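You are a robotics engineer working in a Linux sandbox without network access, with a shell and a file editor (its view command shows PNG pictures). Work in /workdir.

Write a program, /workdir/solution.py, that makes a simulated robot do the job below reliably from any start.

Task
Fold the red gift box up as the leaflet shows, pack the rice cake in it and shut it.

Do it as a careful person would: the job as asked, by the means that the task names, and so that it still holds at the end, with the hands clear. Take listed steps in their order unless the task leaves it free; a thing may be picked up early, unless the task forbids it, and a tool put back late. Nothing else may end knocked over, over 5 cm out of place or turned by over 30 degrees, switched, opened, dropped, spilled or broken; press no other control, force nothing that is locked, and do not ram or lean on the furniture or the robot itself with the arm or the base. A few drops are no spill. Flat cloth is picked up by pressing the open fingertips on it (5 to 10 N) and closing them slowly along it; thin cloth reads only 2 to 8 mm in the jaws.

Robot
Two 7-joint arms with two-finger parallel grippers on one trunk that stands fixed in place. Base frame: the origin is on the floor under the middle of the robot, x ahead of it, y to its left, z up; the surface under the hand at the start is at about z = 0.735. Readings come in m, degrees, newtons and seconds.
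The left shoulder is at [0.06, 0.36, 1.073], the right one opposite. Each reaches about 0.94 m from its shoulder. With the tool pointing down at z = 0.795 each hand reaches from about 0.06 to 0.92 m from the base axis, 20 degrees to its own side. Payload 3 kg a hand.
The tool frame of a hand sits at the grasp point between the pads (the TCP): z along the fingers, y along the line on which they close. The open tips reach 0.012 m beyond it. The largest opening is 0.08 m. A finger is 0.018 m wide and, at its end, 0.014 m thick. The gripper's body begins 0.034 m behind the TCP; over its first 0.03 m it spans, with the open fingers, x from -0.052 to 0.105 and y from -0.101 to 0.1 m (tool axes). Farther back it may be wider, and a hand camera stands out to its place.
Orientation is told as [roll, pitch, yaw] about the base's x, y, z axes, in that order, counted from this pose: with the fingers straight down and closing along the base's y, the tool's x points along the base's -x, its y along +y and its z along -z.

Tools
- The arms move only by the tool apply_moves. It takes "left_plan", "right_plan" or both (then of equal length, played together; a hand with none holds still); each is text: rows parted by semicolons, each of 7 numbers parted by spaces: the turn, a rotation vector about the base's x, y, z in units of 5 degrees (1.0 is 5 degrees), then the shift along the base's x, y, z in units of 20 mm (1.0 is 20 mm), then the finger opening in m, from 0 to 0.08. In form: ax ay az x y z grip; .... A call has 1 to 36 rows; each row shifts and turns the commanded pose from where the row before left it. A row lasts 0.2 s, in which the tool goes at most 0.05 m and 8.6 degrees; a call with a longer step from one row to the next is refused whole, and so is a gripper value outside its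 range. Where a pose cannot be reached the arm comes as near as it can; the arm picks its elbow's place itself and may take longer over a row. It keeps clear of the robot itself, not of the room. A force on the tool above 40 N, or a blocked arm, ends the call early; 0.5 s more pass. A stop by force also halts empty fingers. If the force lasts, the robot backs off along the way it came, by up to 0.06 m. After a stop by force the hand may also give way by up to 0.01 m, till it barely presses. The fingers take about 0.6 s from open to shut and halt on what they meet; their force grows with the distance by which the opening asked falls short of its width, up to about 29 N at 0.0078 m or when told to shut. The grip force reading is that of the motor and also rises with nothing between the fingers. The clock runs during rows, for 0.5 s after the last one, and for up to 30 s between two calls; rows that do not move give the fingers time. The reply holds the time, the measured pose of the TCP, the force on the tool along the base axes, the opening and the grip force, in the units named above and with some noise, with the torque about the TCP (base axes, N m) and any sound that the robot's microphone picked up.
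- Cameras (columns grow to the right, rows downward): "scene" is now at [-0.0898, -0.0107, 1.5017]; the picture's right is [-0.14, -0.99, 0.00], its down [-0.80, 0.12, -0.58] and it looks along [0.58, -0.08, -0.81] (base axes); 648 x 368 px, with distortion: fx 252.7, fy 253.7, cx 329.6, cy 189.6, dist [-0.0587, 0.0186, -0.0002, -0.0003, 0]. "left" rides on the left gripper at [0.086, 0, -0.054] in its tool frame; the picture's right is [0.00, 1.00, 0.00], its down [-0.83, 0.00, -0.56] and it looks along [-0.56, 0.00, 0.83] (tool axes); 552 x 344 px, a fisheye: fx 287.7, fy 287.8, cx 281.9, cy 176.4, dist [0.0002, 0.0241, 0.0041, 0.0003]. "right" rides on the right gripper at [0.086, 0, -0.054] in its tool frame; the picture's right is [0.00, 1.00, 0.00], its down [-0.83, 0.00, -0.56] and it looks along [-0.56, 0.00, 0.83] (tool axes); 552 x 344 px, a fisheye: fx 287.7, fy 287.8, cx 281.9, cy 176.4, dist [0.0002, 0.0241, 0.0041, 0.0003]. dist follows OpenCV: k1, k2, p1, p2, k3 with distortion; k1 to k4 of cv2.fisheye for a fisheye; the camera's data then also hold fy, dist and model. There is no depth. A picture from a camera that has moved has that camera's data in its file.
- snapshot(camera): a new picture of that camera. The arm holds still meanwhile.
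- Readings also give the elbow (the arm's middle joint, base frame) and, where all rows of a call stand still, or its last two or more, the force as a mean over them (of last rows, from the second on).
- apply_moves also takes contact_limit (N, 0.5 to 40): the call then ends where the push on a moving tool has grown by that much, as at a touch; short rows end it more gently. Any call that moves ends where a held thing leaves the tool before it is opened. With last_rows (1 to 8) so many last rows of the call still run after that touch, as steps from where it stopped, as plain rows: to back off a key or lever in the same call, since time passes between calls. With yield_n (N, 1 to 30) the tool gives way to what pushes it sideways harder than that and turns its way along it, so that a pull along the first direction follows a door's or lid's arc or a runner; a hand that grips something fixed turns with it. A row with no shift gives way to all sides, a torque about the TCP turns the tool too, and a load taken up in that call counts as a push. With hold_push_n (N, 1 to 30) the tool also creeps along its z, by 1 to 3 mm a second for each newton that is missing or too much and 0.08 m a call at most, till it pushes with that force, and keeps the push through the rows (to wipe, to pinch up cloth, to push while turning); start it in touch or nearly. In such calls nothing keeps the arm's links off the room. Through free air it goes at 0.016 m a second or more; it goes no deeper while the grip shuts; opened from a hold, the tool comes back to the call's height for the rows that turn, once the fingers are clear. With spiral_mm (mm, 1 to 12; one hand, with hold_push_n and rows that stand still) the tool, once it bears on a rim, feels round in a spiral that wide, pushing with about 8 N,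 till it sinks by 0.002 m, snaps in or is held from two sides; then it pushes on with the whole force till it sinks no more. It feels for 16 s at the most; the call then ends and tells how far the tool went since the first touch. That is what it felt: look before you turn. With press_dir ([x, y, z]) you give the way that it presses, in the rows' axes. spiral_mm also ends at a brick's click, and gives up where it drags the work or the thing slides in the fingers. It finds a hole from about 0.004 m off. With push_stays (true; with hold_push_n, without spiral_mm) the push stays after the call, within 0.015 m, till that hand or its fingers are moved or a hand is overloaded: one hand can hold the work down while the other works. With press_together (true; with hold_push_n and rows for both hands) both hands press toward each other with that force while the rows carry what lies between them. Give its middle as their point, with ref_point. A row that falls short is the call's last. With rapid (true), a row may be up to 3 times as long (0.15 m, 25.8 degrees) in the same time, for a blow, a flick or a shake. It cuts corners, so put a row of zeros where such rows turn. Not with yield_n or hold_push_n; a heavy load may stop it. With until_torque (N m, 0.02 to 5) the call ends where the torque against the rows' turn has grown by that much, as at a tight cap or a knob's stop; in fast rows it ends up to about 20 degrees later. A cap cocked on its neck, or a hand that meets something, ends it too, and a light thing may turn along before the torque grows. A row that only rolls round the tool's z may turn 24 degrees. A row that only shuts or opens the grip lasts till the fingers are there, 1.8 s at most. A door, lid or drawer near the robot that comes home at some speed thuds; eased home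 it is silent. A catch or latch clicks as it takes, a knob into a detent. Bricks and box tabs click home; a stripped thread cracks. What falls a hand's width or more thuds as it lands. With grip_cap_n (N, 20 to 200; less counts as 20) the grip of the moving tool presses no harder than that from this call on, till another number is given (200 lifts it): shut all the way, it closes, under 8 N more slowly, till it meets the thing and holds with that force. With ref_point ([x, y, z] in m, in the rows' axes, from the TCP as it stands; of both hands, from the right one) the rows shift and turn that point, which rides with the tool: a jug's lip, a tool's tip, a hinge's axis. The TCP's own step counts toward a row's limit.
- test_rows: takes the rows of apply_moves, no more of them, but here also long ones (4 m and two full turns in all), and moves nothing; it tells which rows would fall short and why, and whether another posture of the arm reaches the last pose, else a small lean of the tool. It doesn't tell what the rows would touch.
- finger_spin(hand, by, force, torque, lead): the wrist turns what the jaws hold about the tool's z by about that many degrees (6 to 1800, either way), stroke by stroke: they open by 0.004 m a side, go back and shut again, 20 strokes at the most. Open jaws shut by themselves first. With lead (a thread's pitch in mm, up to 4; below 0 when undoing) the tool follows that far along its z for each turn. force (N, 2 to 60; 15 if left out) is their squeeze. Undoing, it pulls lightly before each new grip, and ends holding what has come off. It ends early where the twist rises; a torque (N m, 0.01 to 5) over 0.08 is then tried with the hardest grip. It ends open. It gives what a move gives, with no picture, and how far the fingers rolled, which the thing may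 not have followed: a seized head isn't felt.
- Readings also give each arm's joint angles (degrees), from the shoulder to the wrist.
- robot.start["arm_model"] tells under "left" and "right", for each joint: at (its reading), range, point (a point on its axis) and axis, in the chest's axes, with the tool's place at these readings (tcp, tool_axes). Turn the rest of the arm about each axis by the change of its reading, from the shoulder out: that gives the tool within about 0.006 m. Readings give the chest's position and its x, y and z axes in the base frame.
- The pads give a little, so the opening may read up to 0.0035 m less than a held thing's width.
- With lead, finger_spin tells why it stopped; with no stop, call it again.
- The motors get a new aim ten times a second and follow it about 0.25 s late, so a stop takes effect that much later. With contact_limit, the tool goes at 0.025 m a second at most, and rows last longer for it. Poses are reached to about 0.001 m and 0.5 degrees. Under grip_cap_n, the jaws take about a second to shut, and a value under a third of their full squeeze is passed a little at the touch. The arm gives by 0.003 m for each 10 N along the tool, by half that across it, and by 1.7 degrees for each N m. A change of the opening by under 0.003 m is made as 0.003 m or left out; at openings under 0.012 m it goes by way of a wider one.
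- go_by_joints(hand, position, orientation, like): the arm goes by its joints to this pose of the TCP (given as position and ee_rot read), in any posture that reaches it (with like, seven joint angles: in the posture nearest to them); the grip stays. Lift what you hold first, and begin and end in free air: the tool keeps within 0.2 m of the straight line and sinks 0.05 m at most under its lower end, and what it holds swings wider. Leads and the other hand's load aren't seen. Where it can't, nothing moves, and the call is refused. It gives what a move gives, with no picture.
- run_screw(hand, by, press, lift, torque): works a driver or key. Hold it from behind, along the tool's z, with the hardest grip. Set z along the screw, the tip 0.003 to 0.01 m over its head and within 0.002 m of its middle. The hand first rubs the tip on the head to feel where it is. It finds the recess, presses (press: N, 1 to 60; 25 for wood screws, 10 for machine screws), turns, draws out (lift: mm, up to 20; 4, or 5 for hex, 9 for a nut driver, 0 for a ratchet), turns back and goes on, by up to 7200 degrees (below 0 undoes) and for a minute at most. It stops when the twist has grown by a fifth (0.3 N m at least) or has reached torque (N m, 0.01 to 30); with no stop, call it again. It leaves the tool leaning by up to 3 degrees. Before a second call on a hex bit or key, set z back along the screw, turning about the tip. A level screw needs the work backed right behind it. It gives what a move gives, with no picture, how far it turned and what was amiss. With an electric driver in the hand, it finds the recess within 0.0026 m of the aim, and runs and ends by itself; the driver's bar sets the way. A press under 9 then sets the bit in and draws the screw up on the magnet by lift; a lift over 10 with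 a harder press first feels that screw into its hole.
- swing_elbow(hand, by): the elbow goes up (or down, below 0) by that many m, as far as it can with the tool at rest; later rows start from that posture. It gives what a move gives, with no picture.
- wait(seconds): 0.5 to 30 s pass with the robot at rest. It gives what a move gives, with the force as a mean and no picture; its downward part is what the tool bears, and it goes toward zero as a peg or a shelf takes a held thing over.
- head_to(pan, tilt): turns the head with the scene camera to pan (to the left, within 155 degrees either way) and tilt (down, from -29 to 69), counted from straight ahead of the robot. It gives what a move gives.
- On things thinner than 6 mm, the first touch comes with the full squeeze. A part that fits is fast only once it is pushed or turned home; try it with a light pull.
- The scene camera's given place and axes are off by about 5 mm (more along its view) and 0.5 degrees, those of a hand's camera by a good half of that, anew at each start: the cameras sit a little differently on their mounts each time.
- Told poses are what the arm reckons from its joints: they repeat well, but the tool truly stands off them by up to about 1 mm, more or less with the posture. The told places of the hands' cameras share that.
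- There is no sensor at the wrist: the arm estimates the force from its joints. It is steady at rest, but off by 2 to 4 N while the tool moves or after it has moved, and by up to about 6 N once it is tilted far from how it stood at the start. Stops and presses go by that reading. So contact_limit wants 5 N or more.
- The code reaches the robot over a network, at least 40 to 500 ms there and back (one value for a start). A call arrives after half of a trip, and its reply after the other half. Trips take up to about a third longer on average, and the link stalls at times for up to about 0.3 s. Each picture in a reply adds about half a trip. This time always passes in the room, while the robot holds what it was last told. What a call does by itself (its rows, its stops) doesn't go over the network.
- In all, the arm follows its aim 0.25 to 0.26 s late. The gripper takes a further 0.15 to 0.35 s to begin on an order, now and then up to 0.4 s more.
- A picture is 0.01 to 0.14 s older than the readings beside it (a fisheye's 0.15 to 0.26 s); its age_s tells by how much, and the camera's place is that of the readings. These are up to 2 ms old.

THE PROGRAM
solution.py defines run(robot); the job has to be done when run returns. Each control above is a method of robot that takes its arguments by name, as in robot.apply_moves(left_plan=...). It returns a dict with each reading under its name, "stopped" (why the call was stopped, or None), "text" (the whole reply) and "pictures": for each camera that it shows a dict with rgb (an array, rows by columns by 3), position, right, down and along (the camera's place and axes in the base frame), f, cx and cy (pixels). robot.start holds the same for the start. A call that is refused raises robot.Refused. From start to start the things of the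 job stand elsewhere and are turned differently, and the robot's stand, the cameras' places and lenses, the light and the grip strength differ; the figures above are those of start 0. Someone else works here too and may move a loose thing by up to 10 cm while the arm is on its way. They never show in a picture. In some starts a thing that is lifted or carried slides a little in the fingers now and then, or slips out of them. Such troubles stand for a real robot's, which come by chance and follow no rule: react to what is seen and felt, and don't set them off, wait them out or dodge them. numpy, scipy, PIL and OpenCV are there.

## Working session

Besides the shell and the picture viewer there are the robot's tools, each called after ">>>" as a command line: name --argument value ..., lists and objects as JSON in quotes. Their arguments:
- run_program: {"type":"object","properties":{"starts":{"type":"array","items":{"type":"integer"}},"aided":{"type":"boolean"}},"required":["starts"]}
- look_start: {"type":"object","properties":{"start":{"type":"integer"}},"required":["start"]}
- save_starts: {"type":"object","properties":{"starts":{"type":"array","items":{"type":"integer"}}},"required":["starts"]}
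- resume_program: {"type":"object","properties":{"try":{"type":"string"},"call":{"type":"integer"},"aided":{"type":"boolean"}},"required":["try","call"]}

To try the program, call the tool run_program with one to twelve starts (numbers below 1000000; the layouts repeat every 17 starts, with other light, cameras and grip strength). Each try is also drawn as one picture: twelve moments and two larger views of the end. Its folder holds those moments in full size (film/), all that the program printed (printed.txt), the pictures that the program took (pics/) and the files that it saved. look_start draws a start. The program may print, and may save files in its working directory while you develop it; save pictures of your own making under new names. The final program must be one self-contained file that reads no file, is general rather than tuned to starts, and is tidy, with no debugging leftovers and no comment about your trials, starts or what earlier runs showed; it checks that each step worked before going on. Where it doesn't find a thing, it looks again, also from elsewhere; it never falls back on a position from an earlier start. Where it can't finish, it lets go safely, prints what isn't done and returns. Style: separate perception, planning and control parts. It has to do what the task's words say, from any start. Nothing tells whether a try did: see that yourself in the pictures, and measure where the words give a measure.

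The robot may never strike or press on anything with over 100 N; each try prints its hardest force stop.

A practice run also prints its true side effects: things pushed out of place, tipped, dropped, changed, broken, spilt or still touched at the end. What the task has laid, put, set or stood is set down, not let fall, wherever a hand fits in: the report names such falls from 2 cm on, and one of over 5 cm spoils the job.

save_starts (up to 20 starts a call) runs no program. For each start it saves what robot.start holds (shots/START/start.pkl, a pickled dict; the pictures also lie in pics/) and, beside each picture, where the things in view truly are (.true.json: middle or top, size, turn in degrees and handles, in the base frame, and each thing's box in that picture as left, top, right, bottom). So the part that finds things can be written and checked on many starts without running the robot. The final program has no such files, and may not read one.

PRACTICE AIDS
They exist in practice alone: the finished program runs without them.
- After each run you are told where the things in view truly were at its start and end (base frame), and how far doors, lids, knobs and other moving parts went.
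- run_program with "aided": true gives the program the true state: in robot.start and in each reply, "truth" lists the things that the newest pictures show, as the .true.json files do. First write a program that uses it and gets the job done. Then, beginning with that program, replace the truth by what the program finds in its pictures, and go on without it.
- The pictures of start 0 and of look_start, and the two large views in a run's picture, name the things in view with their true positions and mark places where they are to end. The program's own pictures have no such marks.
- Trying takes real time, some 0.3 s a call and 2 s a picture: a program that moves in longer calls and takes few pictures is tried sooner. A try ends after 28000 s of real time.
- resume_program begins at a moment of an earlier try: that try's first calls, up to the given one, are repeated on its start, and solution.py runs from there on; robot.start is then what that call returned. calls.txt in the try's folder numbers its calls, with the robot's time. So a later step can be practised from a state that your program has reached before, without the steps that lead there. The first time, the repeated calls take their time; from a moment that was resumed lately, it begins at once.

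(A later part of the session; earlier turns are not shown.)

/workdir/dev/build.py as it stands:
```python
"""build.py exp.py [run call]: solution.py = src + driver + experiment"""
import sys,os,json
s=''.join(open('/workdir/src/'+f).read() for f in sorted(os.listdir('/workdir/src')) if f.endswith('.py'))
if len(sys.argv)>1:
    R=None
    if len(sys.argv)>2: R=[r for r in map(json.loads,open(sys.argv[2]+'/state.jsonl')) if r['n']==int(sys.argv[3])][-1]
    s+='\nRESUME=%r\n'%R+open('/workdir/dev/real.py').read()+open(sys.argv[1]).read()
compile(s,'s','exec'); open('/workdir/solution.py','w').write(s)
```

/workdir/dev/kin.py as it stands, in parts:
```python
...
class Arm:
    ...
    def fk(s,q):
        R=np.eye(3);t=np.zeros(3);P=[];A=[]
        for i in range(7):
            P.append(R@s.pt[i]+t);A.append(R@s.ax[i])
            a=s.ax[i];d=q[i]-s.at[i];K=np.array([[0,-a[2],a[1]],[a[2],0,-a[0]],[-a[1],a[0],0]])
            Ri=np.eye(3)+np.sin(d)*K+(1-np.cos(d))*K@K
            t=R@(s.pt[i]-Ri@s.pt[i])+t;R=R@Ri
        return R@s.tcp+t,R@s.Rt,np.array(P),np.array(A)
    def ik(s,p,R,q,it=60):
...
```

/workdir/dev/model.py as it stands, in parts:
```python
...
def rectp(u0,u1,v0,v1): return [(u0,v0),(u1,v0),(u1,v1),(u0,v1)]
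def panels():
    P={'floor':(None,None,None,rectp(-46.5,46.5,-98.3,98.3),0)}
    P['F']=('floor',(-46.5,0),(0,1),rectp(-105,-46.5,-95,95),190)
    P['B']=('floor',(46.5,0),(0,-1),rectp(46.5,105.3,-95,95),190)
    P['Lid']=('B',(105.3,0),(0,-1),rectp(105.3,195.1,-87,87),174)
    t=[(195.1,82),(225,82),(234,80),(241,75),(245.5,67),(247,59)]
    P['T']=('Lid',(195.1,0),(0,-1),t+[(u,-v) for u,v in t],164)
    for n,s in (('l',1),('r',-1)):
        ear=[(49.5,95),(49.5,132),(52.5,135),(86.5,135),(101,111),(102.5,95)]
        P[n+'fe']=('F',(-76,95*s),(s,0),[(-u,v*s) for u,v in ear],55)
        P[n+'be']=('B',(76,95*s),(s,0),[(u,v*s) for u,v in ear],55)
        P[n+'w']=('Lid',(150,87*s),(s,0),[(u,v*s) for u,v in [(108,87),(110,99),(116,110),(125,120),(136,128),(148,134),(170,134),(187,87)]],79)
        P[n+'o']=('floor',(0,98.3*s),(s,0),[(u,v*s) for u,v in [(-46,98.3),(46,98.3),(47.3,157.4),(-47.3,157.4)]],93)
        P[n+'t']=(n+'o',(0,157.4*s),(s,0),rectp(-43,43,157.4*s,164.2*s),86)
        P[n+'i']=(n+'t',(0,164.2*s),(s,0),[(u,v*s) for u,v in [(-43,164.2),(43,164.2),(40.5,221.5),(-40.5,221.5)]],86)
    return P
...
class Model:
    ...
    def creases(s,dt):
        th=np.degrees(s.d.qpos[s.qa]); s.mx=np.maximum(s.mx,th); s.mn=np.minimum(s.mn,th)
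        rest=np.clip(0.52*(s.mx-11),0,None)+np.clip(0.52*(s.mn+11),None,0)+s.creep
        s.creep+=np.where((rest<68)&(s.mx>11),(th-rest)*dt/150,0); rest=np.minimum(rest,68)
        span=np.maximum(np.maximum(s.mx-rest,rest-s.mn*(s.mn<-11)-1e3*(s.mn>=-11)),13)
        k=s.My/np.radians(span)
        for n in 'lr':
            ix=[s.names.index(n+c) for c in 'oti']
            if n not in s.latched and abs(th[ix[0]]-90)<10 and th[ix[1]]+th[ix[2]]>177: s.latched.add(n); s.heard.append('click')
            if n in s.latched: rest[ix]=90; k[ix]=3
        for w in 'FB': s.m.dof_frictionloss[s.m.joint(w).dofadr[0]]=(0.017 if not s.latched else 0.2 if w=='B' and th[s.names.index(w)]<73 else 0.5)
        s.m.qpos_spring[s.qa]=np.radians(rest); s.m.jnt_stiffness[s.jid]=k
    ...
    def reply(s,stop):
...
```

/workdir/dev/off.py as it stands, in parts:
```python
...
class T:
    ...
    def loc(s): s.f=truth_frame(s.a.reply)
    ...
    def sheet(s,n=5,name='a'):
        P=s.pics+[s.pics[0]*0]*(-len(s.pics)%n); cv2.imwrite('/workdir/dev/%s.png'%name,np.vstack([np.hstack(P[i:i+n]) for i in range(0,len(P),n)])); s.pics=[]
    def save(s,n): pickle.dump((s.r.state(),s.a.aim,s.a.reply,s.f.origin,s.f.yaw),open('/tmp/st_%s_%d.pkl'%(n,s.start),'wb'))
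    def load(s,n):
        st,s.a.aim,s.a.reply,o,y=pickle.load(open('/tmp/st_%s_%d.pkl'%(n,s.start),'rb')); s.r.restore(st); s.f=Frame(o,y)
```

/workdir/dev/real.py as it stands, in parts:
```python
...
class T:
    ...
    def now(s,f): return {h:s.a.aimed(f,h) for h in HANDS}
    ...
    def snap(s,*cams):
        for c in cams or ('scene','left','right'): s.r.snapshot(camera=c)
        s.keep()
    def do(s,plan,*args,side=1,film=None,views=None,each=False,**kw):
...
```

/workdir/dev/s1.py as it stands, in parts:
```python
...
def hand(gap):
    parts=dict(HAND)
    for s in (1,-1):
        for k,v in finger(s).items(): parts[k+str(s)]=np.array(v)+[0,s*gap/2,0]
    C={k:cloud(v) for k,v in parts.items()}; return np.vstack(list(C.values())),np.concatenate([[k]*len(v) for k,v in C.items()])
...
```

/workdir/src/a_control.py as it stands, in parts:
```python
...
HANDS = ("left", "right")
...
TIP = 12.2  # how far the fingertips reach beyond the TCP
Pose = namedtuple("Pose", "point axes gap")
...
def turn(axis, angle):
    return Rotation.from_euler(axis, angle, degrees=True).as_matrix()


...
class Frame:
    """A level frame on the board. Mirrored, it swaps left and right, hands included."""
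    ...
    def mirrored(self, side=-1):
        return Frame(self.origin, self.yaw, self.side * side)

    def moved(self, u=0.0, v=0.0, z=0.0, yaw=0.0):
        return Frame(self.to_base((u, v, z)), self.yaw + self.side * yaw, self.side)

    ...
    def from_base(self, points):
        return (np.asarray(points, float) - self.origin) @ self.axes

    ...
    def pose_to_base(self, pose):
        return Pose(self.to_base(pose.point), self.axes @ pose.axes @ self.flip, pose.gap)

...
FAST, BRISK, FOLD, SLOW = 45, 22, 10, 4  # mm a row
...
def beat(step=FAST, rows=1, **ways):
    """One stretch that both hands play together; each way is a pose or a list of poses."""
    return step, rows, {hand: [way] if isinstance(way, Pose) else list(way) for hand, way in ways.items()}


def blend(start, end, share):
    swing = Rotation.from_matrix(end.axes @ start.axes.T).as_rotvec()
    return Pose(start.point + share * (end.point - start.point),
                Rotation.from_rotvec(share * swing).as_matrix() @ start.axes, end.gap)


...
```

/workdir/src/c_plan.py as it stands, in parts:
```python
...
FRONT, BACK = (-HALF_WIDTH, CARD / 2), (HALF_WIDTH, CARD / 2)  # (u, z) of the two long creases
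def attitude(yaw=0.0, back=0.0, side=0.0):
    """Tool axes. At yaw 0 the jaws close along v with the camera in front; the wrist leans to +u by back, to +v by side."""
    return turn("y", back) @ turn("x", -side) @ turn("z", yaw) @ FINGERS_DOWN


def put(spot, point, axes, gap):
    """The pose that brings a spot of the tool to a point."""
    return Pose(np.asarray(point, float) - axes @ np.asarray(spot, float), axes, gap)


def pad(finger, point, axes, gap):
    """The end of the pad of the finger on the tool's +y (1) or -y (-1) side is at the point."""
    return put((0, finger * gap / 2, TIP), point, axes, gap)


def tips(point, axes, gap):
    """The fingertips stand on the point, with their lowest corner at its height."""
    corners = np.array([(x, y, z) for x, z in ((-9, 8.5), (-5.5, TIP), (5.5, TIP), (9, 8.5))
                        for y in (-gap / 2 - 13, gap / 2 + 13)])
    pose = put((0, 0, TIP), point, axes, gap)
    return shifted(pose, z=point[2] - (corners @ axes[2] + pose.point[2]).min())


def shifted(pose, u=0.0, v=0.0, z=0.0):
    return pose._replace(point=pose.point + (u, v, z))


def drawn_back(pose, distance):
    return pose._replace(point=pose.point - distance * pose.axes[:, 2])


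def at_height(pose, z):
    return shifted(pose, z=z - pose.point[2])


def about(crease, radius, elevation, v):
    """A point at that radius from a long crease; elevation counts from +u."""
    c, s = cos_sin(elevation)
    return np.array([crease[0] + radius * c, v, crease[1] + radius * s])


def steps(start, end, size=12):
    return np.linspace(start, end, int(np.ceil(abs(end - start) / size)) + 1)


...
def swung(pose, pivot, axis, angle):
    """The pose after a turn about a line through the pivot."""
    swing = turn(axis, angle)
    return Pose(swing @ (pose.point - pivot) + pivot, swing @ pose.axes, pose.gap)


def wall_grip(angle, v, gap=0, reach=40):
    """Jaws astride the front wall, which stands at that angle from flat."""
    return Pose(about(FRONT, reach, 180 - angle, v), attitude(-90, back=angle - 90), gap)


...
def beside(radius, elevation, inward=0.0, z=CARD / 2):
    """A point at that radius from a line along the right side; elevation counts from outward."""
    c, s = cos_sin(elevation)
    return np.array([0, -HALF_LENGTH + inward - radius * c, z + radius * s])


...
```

```bash
cd /workdir && cat > dev/r3.py <<'EOF'
def jaws(inward, z, gap, u=-12): return put((0, 0, TIP), beside(0, 0, inward, z)+(u,0,0), attitude(), gap)
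def puller(a, v=62): return shifted(put((0,30,4), about(BACK,200,a,v), attitude(-90), 60),z=-6)
def script(t):
    def A(n): return t.r.things['red gift box '+n]['now']
    def go(*b):
        def ex(): return list(b)
        t.do(ex); print('   F',A('front wall'),'B',A('back wall'),'gap %.1f grip %.1f'%(t.a.reply['right_finger_gap']*1000,t.a.reply['right_grip_force']))
    L=t.now(t.f)['left']
    go(beat(FOLD, right=jaws(3.4, 21, 24), rows=3), beat(right=jaws(3.4, 21, 8.5)))
    for g in (8.5,5,0):
        go(beat(right=jaws(3.4,21,g),left=L,rows=2),beat(left=L._replace(gap=30)),beat(rows=4))
        if A('front wall')>82: break
        if g>0: go(beat(left=L))
    go(beat(left=[at_height(L._replace(gap=30),120),shifted(puller(54),u=-60,z=50),shifted(puller(54),u=12,z=36),shifted(puller(54),u=10)]),beat(BRISK,left=[puller(65),puller(76)]))
    for a in (86,94,102,110):
        go(beat(FOLD,left=[puller(a-4),puller(a)]))
        if A('back wall')>83: break
    go(beat(right=jaws(3.4, 21, 8.5)),beat(3, right=jaws(3.4, 13, 8.5)), beat(), beat(right=jaws(3.4, 17, 8.5)))
    go(beat(BRISK,left=puller(80)))
    t.snap('right')
EOF
python3 dev/build.py dev/r3.py runs/018_start1 39
```

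```text
(no output)
```

>>> resume_program --try "runs/018_start1" --call 39 --aided true

```text
start 1: the program ran to its end; ended at 92 s after 10 calls; force stops 0; side effects: gift box right side is still touched; gift box right inner is still touched; picture: runs/025_start1/film.png
truly, at the start (base frame, m): red gift box middle [0.425, -0.085, 0.745], turned -91.0 degrees; rice cake middle [0.563, 0.227, 0.761], turned 50.0 degrees; red gift box inside top [0.429, -0.085, 0.747], turned -91.0 degrees; red gift box right lid wing middle [0.574, -0.195, 0.745], turned to 0.0 degrees (shut 90.0, open 0.0); red gift box right back ear middle [0.499, -0.201, 0.745], turned to 0.0 degrees (shut 90.0, open 0.0); red gift box right wall top middle [0.424, -0.246, 0.745], turned to -0.0 degrees (shut 90.0, open 0.0); red gift box right inner wall middle [0.423, -0.278, 0.745], turned to -0.0 degrees (shut 90.0, open 0.0); red gift box right outer wall middle [0.424, -0.213, 0.745], turned to 0.0 degrees (shut 90.0, open 0.0); red gift box lid middle [0.576, -0.086, 0.745], turned to -0.0 degrees (shut 90.0, open 0.0); gift box leaflet middle [0.789, -0.089, 0.877], turned -91.0 degrees; red gift box back wall middle [0.501, -0.086, 0.745], turned to -0.0 degrees (shut 90.0, open 0.0); gift box work board middle [0.61, -0.087, 0.739], turned -91.0 degrees; red gift box tuck flap middle [0.646, -0.087, 0.745], turned to -0.0 degrees (shut 90.0, open 0.0); red gift box right front ear middle [0.35, -0.199, 0.745], turned to -0.0 degrees (shut 90.0, open 0.0); red gift box left inner wall middle [0.427, 0.108, 0.745], turned to -0.0 degrees (shut 90.0, open 0.0); red gift box left lid wing middle [0.576, 0.022, 0.745], turned to 0.0 degrees (shut 90.0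, open 0.0)
truly, at the end (base frame, m): red gift box middle [0.423, -0.086, 0.745], turned -93.0 degrees; rice cake middle [0.563, 0.228, 0.761], turned 50.0 degrees; red gift box inside top [0.427, -0.086, 0.747], turned -93.0 degrees; red gift box right outer wall middle [0.417, -0.184, 0.775], turned to 89.9 degrees (shut 90.0, open 0.0); red gift box right inner wall middle [0.417, -0.178, 0.778], turned to 110.5 degrees (shut 90.0, open 0.0); red gift box right front ear middle [0.385, -0.179, 0.777], turned to 89.4 degrees (shut 90.0, open 0.0); red gift box right wall top middle [0.417, -0.181, 0.806], turned to 69.5 degrees (shut 90.0, open 0.0); red gift box right back ear middle [0.452, -0.183, 0.778], turned to 89.4 degrees (shut 90.0, open 0.0); red gift box tuck flap middle [0.489, -0.09, 0.918], turned to 1.3 degrees (shut 90.0, open 0.0); red gift box left lid wing middle [0.493, 0.018, 0.847], turned to 0.0 degrees (shut 90.0, open 0.0); red gift box front wall middle [0.37, -0.083, 0.774], turned to 78.1 degrees (shut 90.0, open 0.0); red gift box lid middle [0.487, -0.09, 0.847], turned to 12.4 degrees (shut 90.0, open 0.0); red gift box back wall middle [0.477, -0.089, 0.774], turned to 74.8 degrees (shut 90.0, open 0.0); red gift box left back ear middle [0.483, 0.026, 0.772], turned to 0.0 degrees (shut 90.0, open 0.0); red gift box left front ear middle [0.377, 0.032, 0.773], turned to -0.0 degrees (shut 90.0, open 0.0); red gift box left outer wall middle [0.43, 0.042, 0.745], turned to 0.0 degrees (shut 90.0, open 0.0)
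truly, parts that move: red gift box right lid wing turns from 90 (shut) to 0 (open) degrees: 0 at the start, -1.3 to 0 on the way, -1.3 at the end; red gift box right back ear turns from 90 (shut) to 0 (open) degrees: 0 at the start, 0 to 89.5 on the way, 89.4 at the end; red gift box right wall top turns from 90 (shut) to 0 (open) degrees: -0 at the start, -0 to 87.3 on the way, 69.5 at the end; red gift box right inner wall turns from 90 (shut) to 0 (open) degrees: -0 at the start, -0 to 111.2 on the way, 110.5 at the end; red gift box right outer wall turns from 90 (shut) to 0 (open) degrees: 0 at the start, 0 to 89.9 on the way, 89.9 at the end; red gift box lid turns from 90 (shut) to 0 (open) degrees: -0 at the start, -0.1 to 29.5 on the way, 12.4 at the end; red gift box back wall turns from 90 (shut) to 0 (open) degrees: -0 at the start, -0 to 75.2 on the way, 74.8 at the end; red gift box tuck flap turns from 90 (shut) to 0 (open) degrees: -0 at the start, -0.9 to 3.6 on the way, 1.3 at the end
40 ex.1 t=76 d[-2. -1.] y-1 t0 | F=87 B=56 rfe=89 rbe=89 ro=90 rt=70 ri=110 | l[-2.  0.  0.] g3 r[ 5. -0.  5.] g9 
   F 87.2 B 56.0 gap 9.4 grip 7.3
41 ex.2 t=79 d[-3. -1.] y0 t0 | F=87 B=56 rfe=89 rbe=89 ro=90 rt=71 ri=110 | l[0. 1. 0.] g30 r[3. 0. 3.] g9 
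   F 86.8 B 56.0 gap 9.4 grip 7.3
42 ex.1 t=82 d[-4. -0.] y0 t0 | F=79 B=74 rfe=89 rbe=89 ro=90 rt=73 ri=107 | l[-0.  1. -1.] g60 r[ 1. -0.  3.] g9 
   F 78.9 B 74.2 gap 9.4 grip 6.8
43 ex.0 t=83 d[-5. -0.] y1 t0 | F=79 B=75 Lid=12 T=3 rfe=89 rbe=89 ro=90 rt=73 ri=107 | l[1. 1. 0.] g60 r[-0. -1.  4.] g10 
   F 78.9 B 74.8 gap 9.6 grip 7.3
44 ex.0 t=85 d[-8.  1.] y3 t1 | F=79 B=75 Lid=22 T=4 rfe=89 rbe=90 ro=90 rt=73 ri=107 | l[ 2.  2. -1.] g60 r[-1. -0.  5.] g10 
   F 78.9 B 75.1 gap 9.8 grip 9.3
45 ex.0 t=87 d[-22.  -1.] y10 t1 | F=79 B=75 Lid=25 T=3 rfe=89 rbe=90 ro=90 rt=73 ri=107 | l[5. 5. 5.] g60 r[ 2. -4.  1.] g12 the right wrist leant on something, up to 5 N
   F 78.8 B 75.2 gap 11.8 grip 20.5
46 ex.0 t=88 d[-36.  -3.] y18 t0 | F=79 B=75 Lid=29 rfe=89 rbe=89 ro=90 rt=70 ri=110 | l[9. 4. 9.] g61 r[-4. -4.  4.] g14 the right wrist leant on something, up to 9 N
   F 78.7 B 75.2 gap 13.9 grip 28.7
47 ex.3 t=90 d[-36.  -3.] y18 t0 | F=78 B=75 Lid=30 rfe=89 rbe=89 ro=90 rt=69 ri=111 | l[7. 3. 5.] g60 r[-6. -6. 14.] g14 
   F 78.2 B 75.1 gap 13.9 grip 29.0
48 ex.0 t=92 d[-4. -0.] y0 t0 | F=78 B=75 Lid=12 rfe=89 rbe=89 ro=90 rt=70 ri=110 | l[-2.  0. -0.] g60 r[ 1. -2.  6.] g9 
   F 78.1 B 74.8 gap 9.4 grip 5.4
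```

```bash
cd /workdir
cat > dev/r3.py <<'EOF'
def jaws(inward, z, gap, lean=0, u=-12): return swung(put((0, 0, TIP), beside(0, 0, inward, z)+(u,0,0), attitude(), gap),beside(0,0),'x',lean)
def puller(a, v=55): return shifted(put((0,30,4), about(BACK,200,a,v), attitude(-90), 60),z=-6)
def script(t):
    def A(n): return t.r.things['red gift box '+n]['now']
    def go(*b):
        def ex(): return list(b)
        t.do(ex); print('   F',A('front wall'),'B',A('back wall'),'ro',A('right outer wall'),'rt',A('right wall top'),'ri',A('right inner wall'),'ears',A('right front ear'),A('right back ear'),'gap %.1f grip %.1f'%(t.a.reply['right_finger_gap']*1000,t.a.reply['right_grip_force']))
    L=t.now(t.f)['left']
    go(beat(FOLD, right=jaws(3.4, 21, 24), rows=3), beat(right=jaws(3.4, 21, 8.5)),beat(right=jaws(3.4, 21, 8.5,2)))
    go(beat(left=L._replace(gap=30)),beat(right=jaws(3.4,21,8.5,6),rows=2))
    go(beat(left=[at_height(L._replace(gap=30),120),shifted(puller(54),u=-60,z=60),shifted(puller(54),u=12,z=46),shifted(puller(54),u=10)]))
    go(beat(BRISK,left=[puller(65),puller(76)]))
    go(beat(FOLD,left=[puller(86)]))
    for lean,z,g in ((6,21,8.5),(6,26,5),(0,26,8.5),(-5,21,8.5)):
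        if A('back wall')>79: break
        go(beat(BRISK,left=puller(74)),beat(right=jaws(3.4,21,g,lean)),beat(right=jaws(3.4,z,g,lean)),beat(FOLD,left=[puller(84),puller(92)]))
    if A('back wall')>79:
        go(beat(right=jaws(3.4, 21, 8.5)),beat(3, right=jaws(3.4, 13, 8.5)), beat(), beat(right=jaws(3.4, 17, 8.5)))
    go(beat(BRISK,left=puller(66)))
EOF
python3 dev/build.py dev/r3.py runs/018_start1 39 && python3 - <<'EOF'
exec(open('/workdir/dev/off.py').read())
print(turn('x',6)@[0,0,60])
EOF
```

```text
[ 0. -6. 60.]
```

>>> resume_program --try "runs/018_start1" --call 39 --aided true

```text
start 1: the program ran to its end; ended at 98 s after 10 calls; force stops 0; side effects: gift box right side is still touched; gift box right inner is still touched; picture: runs/026_start1/film.png
truly, at the start (base frame, m): red gift box middle [0.425, -0.085, 0.745], turned -91.0 degrees; rice cake middle [0.563, 0.227, 0.761], turned 50.0 degrees; red gift box inside top [0.429, -0.085, 0.747], turned -91.0 degrees; red gift box right lid wing middle [0.574, -0.195, 0.745], turned to 0.0 degrees (shut 90.0, open 0.0); red gift box right back ear middle [0.499, -0.201, 0.745], turned to 0.0 degrees (shut 90.0, open 0.0); red gift box right wall top middle [0.424, -0.246, 0.745], turned to -0.0 degrees (shut 90.0, open 0.0); red gift box right inner wall middle [0.423, -0.278, 0.745], turned to -0.0 degrees (shut 90.0, open 0.0); red gift box right outer wall middle [0.424, -0.213, 0.745], turned to 0.0 degrees (shut 90.0, open 0.0); red gift box lid middle [0.576, -0.086, 0.745], turned to -0.0 degrees (shut 90.0, open 0.0); gift box leaflet middle [0.789, -0.089, 0.877], turned -91.0 degrees; red gift box back wall middle [0.501, -0.086, 0.745], turned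 to -0.0 degrees (shut 90.0, open 0.0); gift box work board middle [0.61, -0.087, 0.739], turned -91.0 degrees; red gift box tuck flap middle [0.646, -0.087, 0.745], turned to -0.0 degrees (shut 90.0, open 0.0); red gift box right front ear middle [0.35, -0.199, 0.745], turned to -0.0 degrees (shut 90.0, open 0.0); red gift box left inner wall middle [0.427, 0.108, 0.745], turned to -0.0 degrees (shut 90.0, open 0.0); red gift box left lid wing middle [0.576, 0.022, 0.745], turned to 0.0 degrees (shut 90.0, open 0.0)
truly, at the end (base frame, m): red gift box middle [0.423, -0.084, 0.745], turned -93.0 degrees; rice cake middle [0.563, 0.228, 0.761], turned 50.0 degrees; red gift box inside top [0.427, -0.084, 0.747], turned -93.0 degrees; red gift box right inner wall middle [0.418, -0.175, 0.777], turned to 104.4 degrees (shut 90.0, open 0.0); red gift box right outer wall middle [0.418, -0.182, 0.775], turned to 90.4 degrees (shut 90.0, open 0.0); red gift box right front ear middle [0.389, -0.177, 0.775], turned to 89.8 degrees (shut 90.0, open 0.0); red gift box right wall top middle [0.418, -0.178, 0.805], turned to 75.8 degrees (shut 90.0, open 0.0); red gift box right back ear middle [0.453, -0.18, 0.778], turned to 89.9 degrees (shut 90.0, open 0.0); red gift box tuck flap middle [0.5, -0.087, 0.917], turned to 1.4 degrees (shut 90.0, open 0.0); red gift box lid middle [0.491, -0.087, 0.847], turned to 8.1 degrees (shut 90.0, open 0.0); red gift box left lid wing middle [0.497, 0.021, 0.846], turned to 0.0 degrees (shut 90.0, open 0.0); red gift box front wall middle [0.374, -0.081, 0.775], turned to 85.5 degrees (shut 90.0, open 0.0); red gift box back wall middle [0.477, -0.086, 0.774], turned to 74.0 degrees (shut 90.0, open 0.0); red gift box left back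 ear middle [0.482, 0.029, 0.772], turned to 0.0 degrees (shut 90.0, open 0.0); gift box work board middle [0.61, -0.087, 0.739], turned -91.0 degrees; red gift box left front ear middle [0.38, 0.034, 0.773], turned to -0.0 degrees (shut 90.0, open 0.0)
truly, parts that move: red gift box right lid wing turns from 90 (shut) to 0 (open) degrees: 0 at the start, -1.3 to 0 on the way, -1.3 at the end; red gift box right back ear turns from 90 (shut) to 0 (open) degrees: 0 at the start, 0 to 89.9 on the way, 89.9 at the end; red gift box right wall top turns from 90 (shut) to 0 (open) degrees: -0 at the start, -0 to 87.3 on the way, 75.8 at the end; red gift box right inner wall turns from 90 (shut) to 0 (open) degrees: -0 at the start, -0 to 109.9 on the way, 104.4 at the end; red gift box right outer wall turns from 90 (shut) to 0 (open) degrees: 0 at the start, 0 to 90.4 on the way, 90.4 at the end; red gift box lid turns from 90 (shut) to 0 (open) degrees: -0 at the start, -0.1 to 22.4 on the way, 8.1 at the end; red gift box back wall turns from 90 (shut) to 0 (open) degrees: -0 at the start, -0 to 74.9 on the way, 74 at the end; red gift box tuck flap turns from 90 (shut) to 0 (open) degrees: -0 at the start, -0 to 3.2 on the way, 1.4 at the end
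40 ex.2 t=77 d[-2. -1.] y-1 t0 | F=87 B=56 rfe=89 rbe=89 ro=90 rt=70 ri=110 | l[-1.  0.  1.] g3 r[5. 3. 4.] g10 
   F 87.2 B 56.0 ro 89.9 rt 70.2 ri 109.9 ears 89.4 89.4 gap 9.6 grip 7.9
41 ex.1 t=78 d[-3. -3.] y-1 t2 | F=87 B=56 rfe=89 rbe=89 ro=90 rt=72 ri=108 | l[0. 1. 0.] g30 r[ 2. -0.  0.] g10 
   F 87.1 B 56.0 ro 89.9 rt 71.8 ri 108.4 ears 89.4 89.4 gap 10.1 grip 9.8
42 ex.0 t=81 d[-3. -1.] y0 t5 | F=87 B=56 rfe=89 rbe=89 ro=90 rt=75 ri=105 | l[ 0. -1.  1.] g60 r[ 2. -0.  1.] g9 
   F 86.9 B 56.0 ro 89.8 rt 75.2 ri 105.1 ears 89.4 89.3 gap 9.4 grip 7.7
43 ex.0 t=82 d[-4. -1.] y0 t5 | F=87 B=74 rfe=89 rbe=89 ro=90 rt=75 ri=105 | l[ 1. -1.  1.] g60 r[2. 1. 2.] g10 
   F 86.7 B 73.8 ro 89.8 rt 75.4 ri 104.9 ears 89.4 89.4 gap 9.6 grip 7.5
44 ex.0 t=84 d[-6. -0.] y1 t6 | F=87 B=74 Lid=12 T=3 rfe=89 rbe=89 ro=90 rt=75 ri=105 | l[ 1. -0.  1.] g60 r[-0.  0.  3.] g10 
   F 86.7 B 74.5 ro 89.7 rt 75.4 ri 104.8 ears 89.4 89.4 gap 9.6 grip 8.6
45 ex.3 t=87 d[-8. -0.] y3 t6 | F=87 B=75 Lid=19 T=3 rfe=89 rbe=90 ro=90 rt=75 ri=105 | l[2. 3. 1.] g60 r[-2.  2.  4.] g10 
   F 86.6 B 74.9 ro 89.7 rt 75.2 ri 105.0 ears 89.4 89.6 gap 10.1 grip 9.7
46 ex.3 t=90 d[-6. -0.] y1 t5 | F=86 B=75 Lid=22 rfe=89 rbe=89 ro=90 rt=75 ri=105 | l[0. 1. 0.] g60 r[-1. -1.  2.] g9 
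   F 86.4 B 74.8 ro 89.8 rt 75.0 ri 105.3 ears 89.4 89.4 gap 9.4 grip 25.9
47 ex.3 t=94 d[-5. -0.] y1 t1 | F=86 B=75 Lid=21 T=3 rfe=89 rbe=89 ro=90 rt=75 ri=106 | l[2. 1. 1.] g60 r[-0. -0.  1.] g9 
   F 86.3 B 74.7 ro 89.8 rt 74.6 ri 105.6 ears 89.4 89.4 gap 9.4 grip 26.1
48 ex.3 t=97 d[-6.  3.] y1 t1 | F=86 B=74 Lid=22 T=3 rfe=90 rbe=90 ro=90 rt=76 ri=104 | l[ 2. -0.  0.] g60 r[ 1. -1.  3.] g10 
   F 85.6 B 74.3 ro 90.4 rt 76.2 ri 104.0 ears 89.8 89.9 gap 10.3 grip 10.7
49 ex.0 t=98 d[-4.  2.] y0 t0 | F=86 B=74 Lid=8 rfe=90 rbe=90 ro=90 rt=76 ri=104 | l[-1.  1.  0.] g60 r[ 2. -3.  3.] g10 
   F 85.5 B 74.0 ro 90.4 rt 75.8 ri 104.4 ears 89.8 89.9 gap 10.1 grip 10.3
```

```bash
cd /workdir
python3 - <<'EOF'
s=open('/workdir/dev/model.py').read()
s=s.replace("(86.5,135),(101,111),(102.5,95)","(86.5,135),(102.2,111),(102.5,95)")
s=s.replace("rectp(-43,43,157.4*s,164.2*s)","rectp(-45.5,45.5,157.4*s,164.2*s)")
s=s.replace("(0.017 if not s.latched else 0.2 if w=='B' and th[s.names.index(w)]<73 else 0.5)","(0.017+0.15*len(s.latched))")
open('/workdir/dev/model.py','w').write(s)
EOF
cat > dev/p1.py <<'EOF'
def let_go_front(now):
    L=now['left']._replace(gap=30)
    return [beat(left=L), beat(left=[drawn_back(L,50), tips((-20,230,170),attitude(-45),40)])]
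def take_front(now, angle, v):
    grip = wall_grip(angle, v, 30, reach=32)
    return [beat(left=[at_height(now["left"], 130), drawn_back(grip, 90)]), beat(BRISK, left=grip), beat(left=grip._replace(gap=0))]
def raise_side2(now, pivot, tilt):
    def scoop(point):
        return pad(-1, point, attitude(side=-27), 44)
    tipped = swung(now["left"], np.array([0, pivot, 0]), "x", -tilt)
    arc = [scoop(beside(np.interp(a, (20, 90), (112, 100)), a)) for a in steps(16, 104)]
    return [beat(right=[at_height(now["right"], 100), scoop((0, -240, 70))]), beat(BRISK, left=tipped, right=scoop((0, -238, 12))),
            beat(FOLD, right=scoop((0, -217, 14))), beat(FOLD, left=now["left"], right=arc[0]), beat(BRISK, right=arc), beat(),
            beat(BRISK, right=arc[::-1][:5] + [scoop(beside(135, 45))])]
def lid_grip(wall, gap):
    return Pose(about(BACK, 129, wall, 80), attitude(90, back=90 - wall, side=50), gap)
def take_lid(now, wall):
    g=lid_grip(wall,50)
    return [beat(left=[at_height(now['left'],190),drawn_back(g,70)]),beat(BRISK,left=g),beat(left=g._replace(gap=0)),
            beat(FOLD,left=[lid_grip(a,0) for a in steps(wall,88)])]
EOF
cat > dev/o1.py <<'EOF'
exec(open('/workdir/dev/off.py').read())
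exec(open('/workdir/dev/p1.py').read())
t=T(int(sys.argv[1]))
V=((0,25),(-90,12))
t.do(slide_forward,40); t.loc()
t.do(ease_back_crease); t.do(fold_front_wall); t.loc(); t.do(fold_back_wall); t.loc(); t.save('walls')
t.do(take_front_wall,62,70); t.loc(); t.do(carry,45,0,0); t.loc()
t.do(fold_ear,1,62,45); t.do(fold_ear,-1,62,35); t.do(raise_side); t.save('side')
t.do(let_go_front); t.do(take_front,62,45,side=-1,film=1,views=V); t.loc()
t.do(fold_ear,1,62,45,side=-1); t.do(fold_ear,-1,62,35,side=-1); t.do(raise_side2,98,5.5,side=-1,film=2,views=V); t.save('sides')
t.do(let_go_front,side=-1); t.loc(); t.do(take_lid,60,side=-1,film=3,views=V); t.loc(); t.save('lid')
t.sheet(6)
EOF
time python3 dev/o1.py 1
```

```text
slide_forward t=6 d[-40.  -0.] y-0.0 t0 |  | Ltip-/board=7 Ltip-/lw=2 Rtip+/board=7 Rtip+/rw=2
ease_back_crease t=17 d[1. 1.] y-0.5 t0 | B=18 | B/Rtip+=12 F/Ltip+=2 F/Ltip-=4 Rtip+/floor=13 Rtip-/rbe=8 Rtip-/ro=11
fold_front_wall t=23 d[4. 1.] y-1.8 t0 | F=63 B=18 | !arms=-3 F/Ltip-=9 Rtip+/floor=13 Rtip-/ro=14
fold_back_wall t=34 d[-7. -0.] y-2.0 t0 | F=61 B=61 | Ltip+/li=11 Ltip-/li=9 Rshank+/T=2 Rshank-/T=2 Rtip+/T=2 Rtip+/floor=12 Rtip-/ro=12 floor/lbe=2 floor/rbe=2 lbe/lo=1 rbe/ro=1
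take_front_wall t=38 d[-0. -0.] y-0.0 t0 | F=62 B=62 | F/Ltip+=32 F/Ltip-=32 Ltip+/li=2 Ltip-/li=1
carry t=39 d[45.  0.] y0.0 t0 | F=62 B=60 | F/Ltip+=32 F/Ltip-=32
fold_ear t=45 d[1. 1.] y0.4 t0 | F=62 B=60 rbe=62 | F/Ltip+=33 F/Ltip-=33 Rblack/rw=1 Rbody/rw=2 Rtip-/rbe=5
fold_ear t=51 d[-0.  1.] y0.0 t0 | F=62 B=61 rfe=70 rbe=59 | !arms=8 F/Ltip+=33 F/Ltip-=33 Rtip-/rfe=6
raise_side t=58 d[0. 1.] y0.1 t0 | F=62 B=60 rfe=71 rbe=62 ro=44 | F/Ltip+=32 F/Ltip-=32 Rtip-/ri=3 rbe/ro=2 rfe/ro=1
let_go_front t=61 d[0. 1.] y0.1 t0 | F=61 B=61 rfe=69 rbe=60 ro=43 | F/Ltip+=32 F/Ltip-=32
take_front t=66 d[0. 1.] y0.1 t0 | F=62 B=61 rfe=68 rbe=60 ro=43 | !q4r=1 F/Rtip+=32 F/Rtip-=32
fold_ear t=71 d[ 0. -1.] y-0.4 t0 | F=62 B=59 lbe=62 rfe=67 rbe=61 ro=41 | !Lbody/Rbody=6 F/Rtip+=33 F/Rtip-=33 Lblack/lw=1 Lbody/lw=2 Ltip+/lbe=5 rbe/ro=1
fold_ear t=77 d[-0. -1.] y-0.1 t0 | F=62 B=61 lfe=70 lbe=59 rfe=67 rbe=60 ro=42 | !Lcam/Rblack=-10 F/Rtip+=33 F/Rtip-=33 Ltip+/lfe=6
raise_side2 t=84 d[-0. -1.] y-0.1 t0 | F=62 B=60 lfe=70 lbe=63 lo=44 rfe=67 rbe=59 ro=42 | !q6r=1 !reachr=5 F/Rtip+=32 F/Rtip-=32 Ltip+/li=3 lbe/lo=2 lfe/lo=1
let_go_front t=87 d[-0. -1.] y-0.1 t0 | F=61 B=60 lfe=69 lbe=61 lo=43 rfe=67 rbe=59 ro=42 | !q4r=1 F/Rtip+=32 F/Rtip-=32
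take_lid t=94 d[-9.  0.] y0.0 t1 | F=61 B=79 Lid=8 lfe=67 lbe=69 lo=35 rfe=67 rbe=68 ro=35 | Lid/Rtip+=30 Lid/Rtip-=30 Rtip+/rw=6 Rtip-/rw=6 lbe/lo=2 rbe/ro=2
real	0m16.463s
user	0m15.801s
sys	0m0.234s
```

View /workdir/dev/a.png

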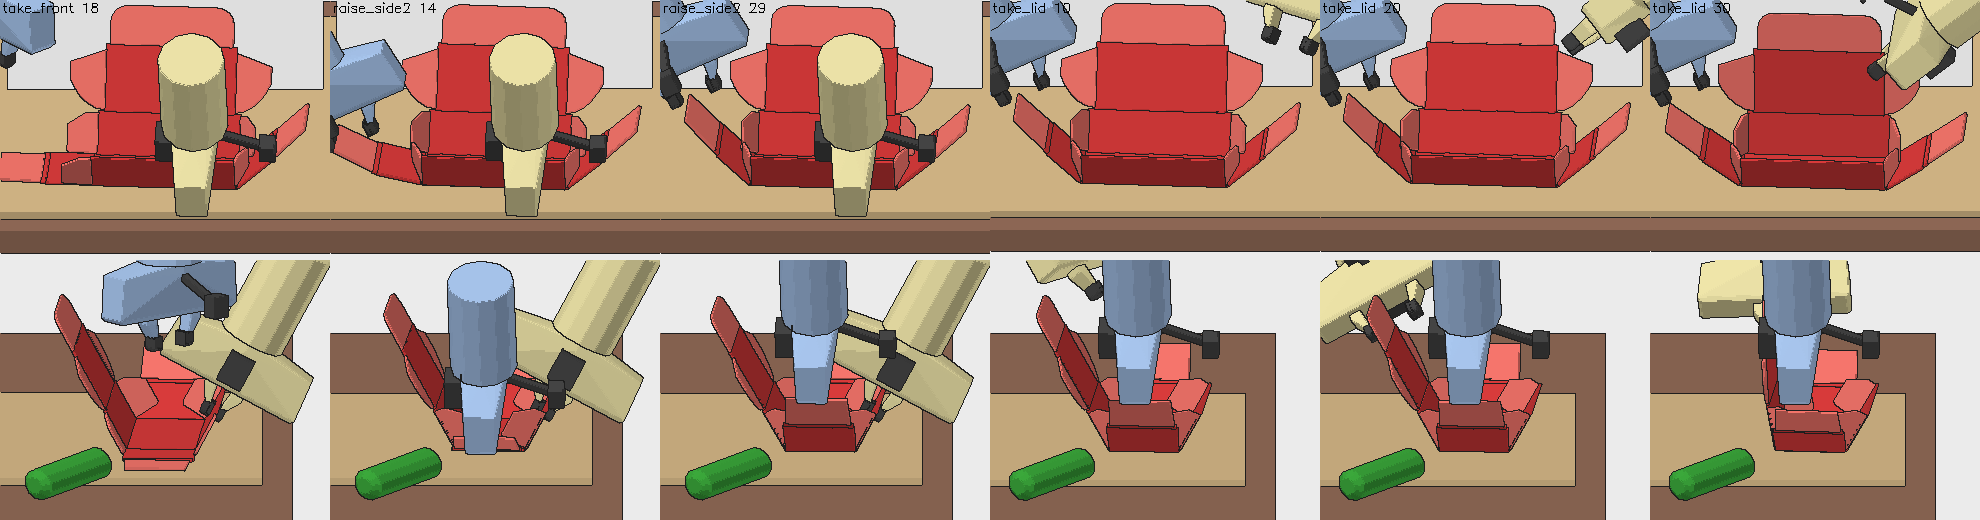

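```bash
cd /workdir && cat dev/kin.py && cat > dev/k1.py <<'EOF'
exec(open('/workdir/dev/off.py').read())
import json
from kin import Arm
ARM={h:Arm(h) for h in HANDS}
def layout(s):
    th={}
    for c in ('scene','left','right'):
        for t in json.load(open('/workdir/shots/%d/pics/000_%s.true.json'%(s,c)))['things']: th[t['name']]=t
    b=th['red gift box']; f=Frame((b['centre'][0]*1000,b['centre'][1]*1000,744),b['yaw']+90); ck=th['rice cake']
    D=pickle.load(open('/workdir/shots/%d/start.pkl'%s,'rb'))
    return f,f.from_base(np.array(ck['centre'])*1000),ck['yaw']-f.yaw,{h:np.radians(D[h+'_joint angles']) for h in HANDS},D
LAY=[layout(s) for s in range(17)]
def margin(s,f,hand,pose,full=False):
    h=f.hand(hand); a=ARM[h]; P=f.pose_to_base(pose); q=LAY[s][3][h].copy()
    p0,R0,_,_=a.fk(q); A=Pose(p0*1000,R0,0)
    for k in range(1,21):
        m=blend(A,P,min(1,k/10)); p,R=m.point/1000,m.axes
        _,_,Pj,Ax=a.fk(q); J=np.vstack([np.cross(Ax,p-Pj).T,Ax.T]); nv=np.linalg.svd(J)[2][-1]
        x=(q-a.rng.mean(1))/(np.ptp(a.rng,axis=1)/2); g=-np.sign(x)*np.abs(x)**7*0.5; g[2]-=0.05*q[2]
        q,e=a.ik(p,R,np.clip(q+nv*np.clip(nv@g,-.1,.1),*a.rng.T),20)
    mg=np.degrees(np.minimum(q-a.rng[:,0],a.rng[:,1]-q))
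    if full: return np.degrees(q)
    return ('-%.0f'%(e*1000) if e>1e-3 else '%.0f'%mg.min())+'q%d'%(mg.argmin()+1)
if __name__=='__main__':
  for s,(f,c,y,q,D) in enumerate(LAY):
    print(s,f.origin[:2],'%.0f'%f.yaw,'cake',c[:2],'%.0f'%((y+90)%180-90),' | '.join(' '.join(margin(s,f.moved(u=du).mirrored(),'left',wall_grip(a,45,reach=32)) for a in (62,78,88)) for du in (5,60,120)))
EOF
time python3 dev/k1.py
```

```text
import numpy as np, pickle
from scipy.spatial.transform import Rotation as Rot
D=pickle.load(open('/workdir/shots/1/start.pkl','rb'))
CH=np.array(D['chest position'])
class Arm:
    def __init__(s,h):
        m=D['arm_model'][h]; s.h=h
        s.at=np.radians(m['at']); s.rng=np.radians(m['range']); s.pt=np.array(m['point'])+CH
        s.ax=np.array(m['axis']); s.ax/=np.linalg.norm(s.ax,axis=1)[:,None]
        s.tcp=np.array(m['tcp'])+CH; s.Rt=np.array(m['tool_axes']).T
    def fk(s,q):
        R=np.eye(3);t=np.zeros(3);P=[];A=[]
        for i in range(7):
            P.append(R@s.pt[i]+t);A.append(R@s.ax[i])
            a=s.ax[i];d=q[i]-s.at[i];K=np.array([[0,-a[2],a[1]],[a[2],0,-a[0]],[-a[1],a[0],0]])
            Ri=np.eye(3)+np.sin(d)*K+(1-np.cos(d))*K@K
            t=R@(s.pt[i]-Ri@s.pt[i])+t;R=R@Ri
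        return R@s.tcp+t,R@s.Rt,np.array(P),np.array(A)
    def ik(s,p,R,q,it=60):
        q=q.copy()
        for _ in range(it):
            pp,RR,P,A=s.fk(q)
            e=np.r_[p-pp,0.3*Rot.from_matrix(R@RR.T).as_rotvec()]
            if np.linalg.norm(e)<1e-5: break
            J=np.vstack([np.cross(A,pp-P).T,0.3*A.T])
            dq=J.T@np.linalg.solve(J@J.T+1e-5*np.eye(6),e)
            q=np.clip(q+dq*min(1,0.2/np.abs(dq).max()),s.rng[:,0],s.rng[:,1])
        return q,np.linalg.norm(e)
if __name__=='__main__':
    np.set_printoptions(precision=0,suppress=True,linewidth=200)
    R0=np.diag([-1.,1,-1]);a=Arm('right')
    ry=lambda d:Rot.from_euler('y',d,degrees=True).as_matrix()
    rz=lambda d:Rot.from_euler('z',d,degrees=True).as_matrix()
    for p in [(0.33,-0.11,0.76),(0.27,-0.25,0.76),(0.42,-0.2,0.76)]:
        q,_=a.ik(np.array(p),rz(90)@R0,a.at)
        print(p)
        for t in range(0,61,15):
            q,e=a.ik(np.array(p),ry(-t)@rz(90)@R0,q);print('  ',t,np.degrees(q),round(e,4))
0 [ 386. -192.] 1 cake [107. 272.] -4 -70q4 15q4 6q4 | 16q4 23q4 13q4 | 27q5 26q4 22q4
1 [425. -85.] -1 cake [133. 314.] 51 24q4 24q4 19q4 | 31q4 28q4 27q4 | 39q4 34q4 36q4
2 [370. -21.] 0 cake [176. 274.] 41 24q4 23q4 20q4 | 30q4 28q4 26q4 | 37q4 33q4 34q4
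3 [ 409. -230.] 2 cake [150. 254.] -36 -102q4 18q4 5q4 | -77q6 26q4 14q4 | 24q5 22q4 24q4
4 [ 376. -140.] 4 cake [129. 268.] -15 -47q4 18q4 8q4 | 20q4 24q4 15q4 | 30q4 26q4 25q4
5 [ 464. -135.] 2 cake [151. 271.] 9 25q4 26q4 20q4 | 34q4 29q4 29q4 | 41q5 36q4 40q4
6 [ 434. -140.] -1 cake [107. 237.] 60 21q4 23q4 15q4 | 29q4 25q4 23q4 | 37q5 31q4 33q4
7 [ 617. -108.] 47 cake [135. 191.] 4 24q6 45q6 56q4 | 29q6 50q6 57q2 | 36q6 52q2 50q2
8 [ 432. -186.] -3 cake [ 31. 401.] 21 16q4 22q4 11q4 | 25q4 26q4 20q4 | 33q5 28q4 30q4
9 [ 431. -131.] -1 cake [121. 243.] -52 21q4 23q4 16q4 | 29q4 26q4 24q4 | 38q4 31q4 33q4
10 [ 385. -126.] 1 cake [130. 233.] 13 15q4 19q4 10q4 | 23q4 24q4 17q4 | 31q4 27q4 27q4
11 [ 421. -139.] 1 cake [181. 254.] 63 19q4 23q4 14q4 | 27q4 26q4 22q4 | 36q5 30q4 32q4
12 [ 437. -170.] 2 cake [ 54. 349.] -4 19q4 24q4 13q4 | 27q5 24q4 22q4 | 32q5 29q4 32q4
13 [ 420. -109.] 1 cake [108. 231.] 87 21q4 23q4 16q4 | 29q4 27q4 24q4 | 38q4 32q4 34q4
14 [383. -75.] 1 cake [170. 253.] 18 20q4 21q4 15q4 | 27q4 25q4 22q4 | 35q4 30q4 31q4
15 [ 364. -133.] 2 cake [151. 240.] -52 -25q4 16q4 8q4 | 17q4 22q4 14q4 | 27q4 27q4 23q4
16 [476. -72.] 3 cake [161. 308.] -36 32q4 29q4 28q4 | 40q4 34q4 37q4 | 43q6 42q6 47q4
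real	0m5.623s
user	0m5.428s
sys	0m0.152s
```

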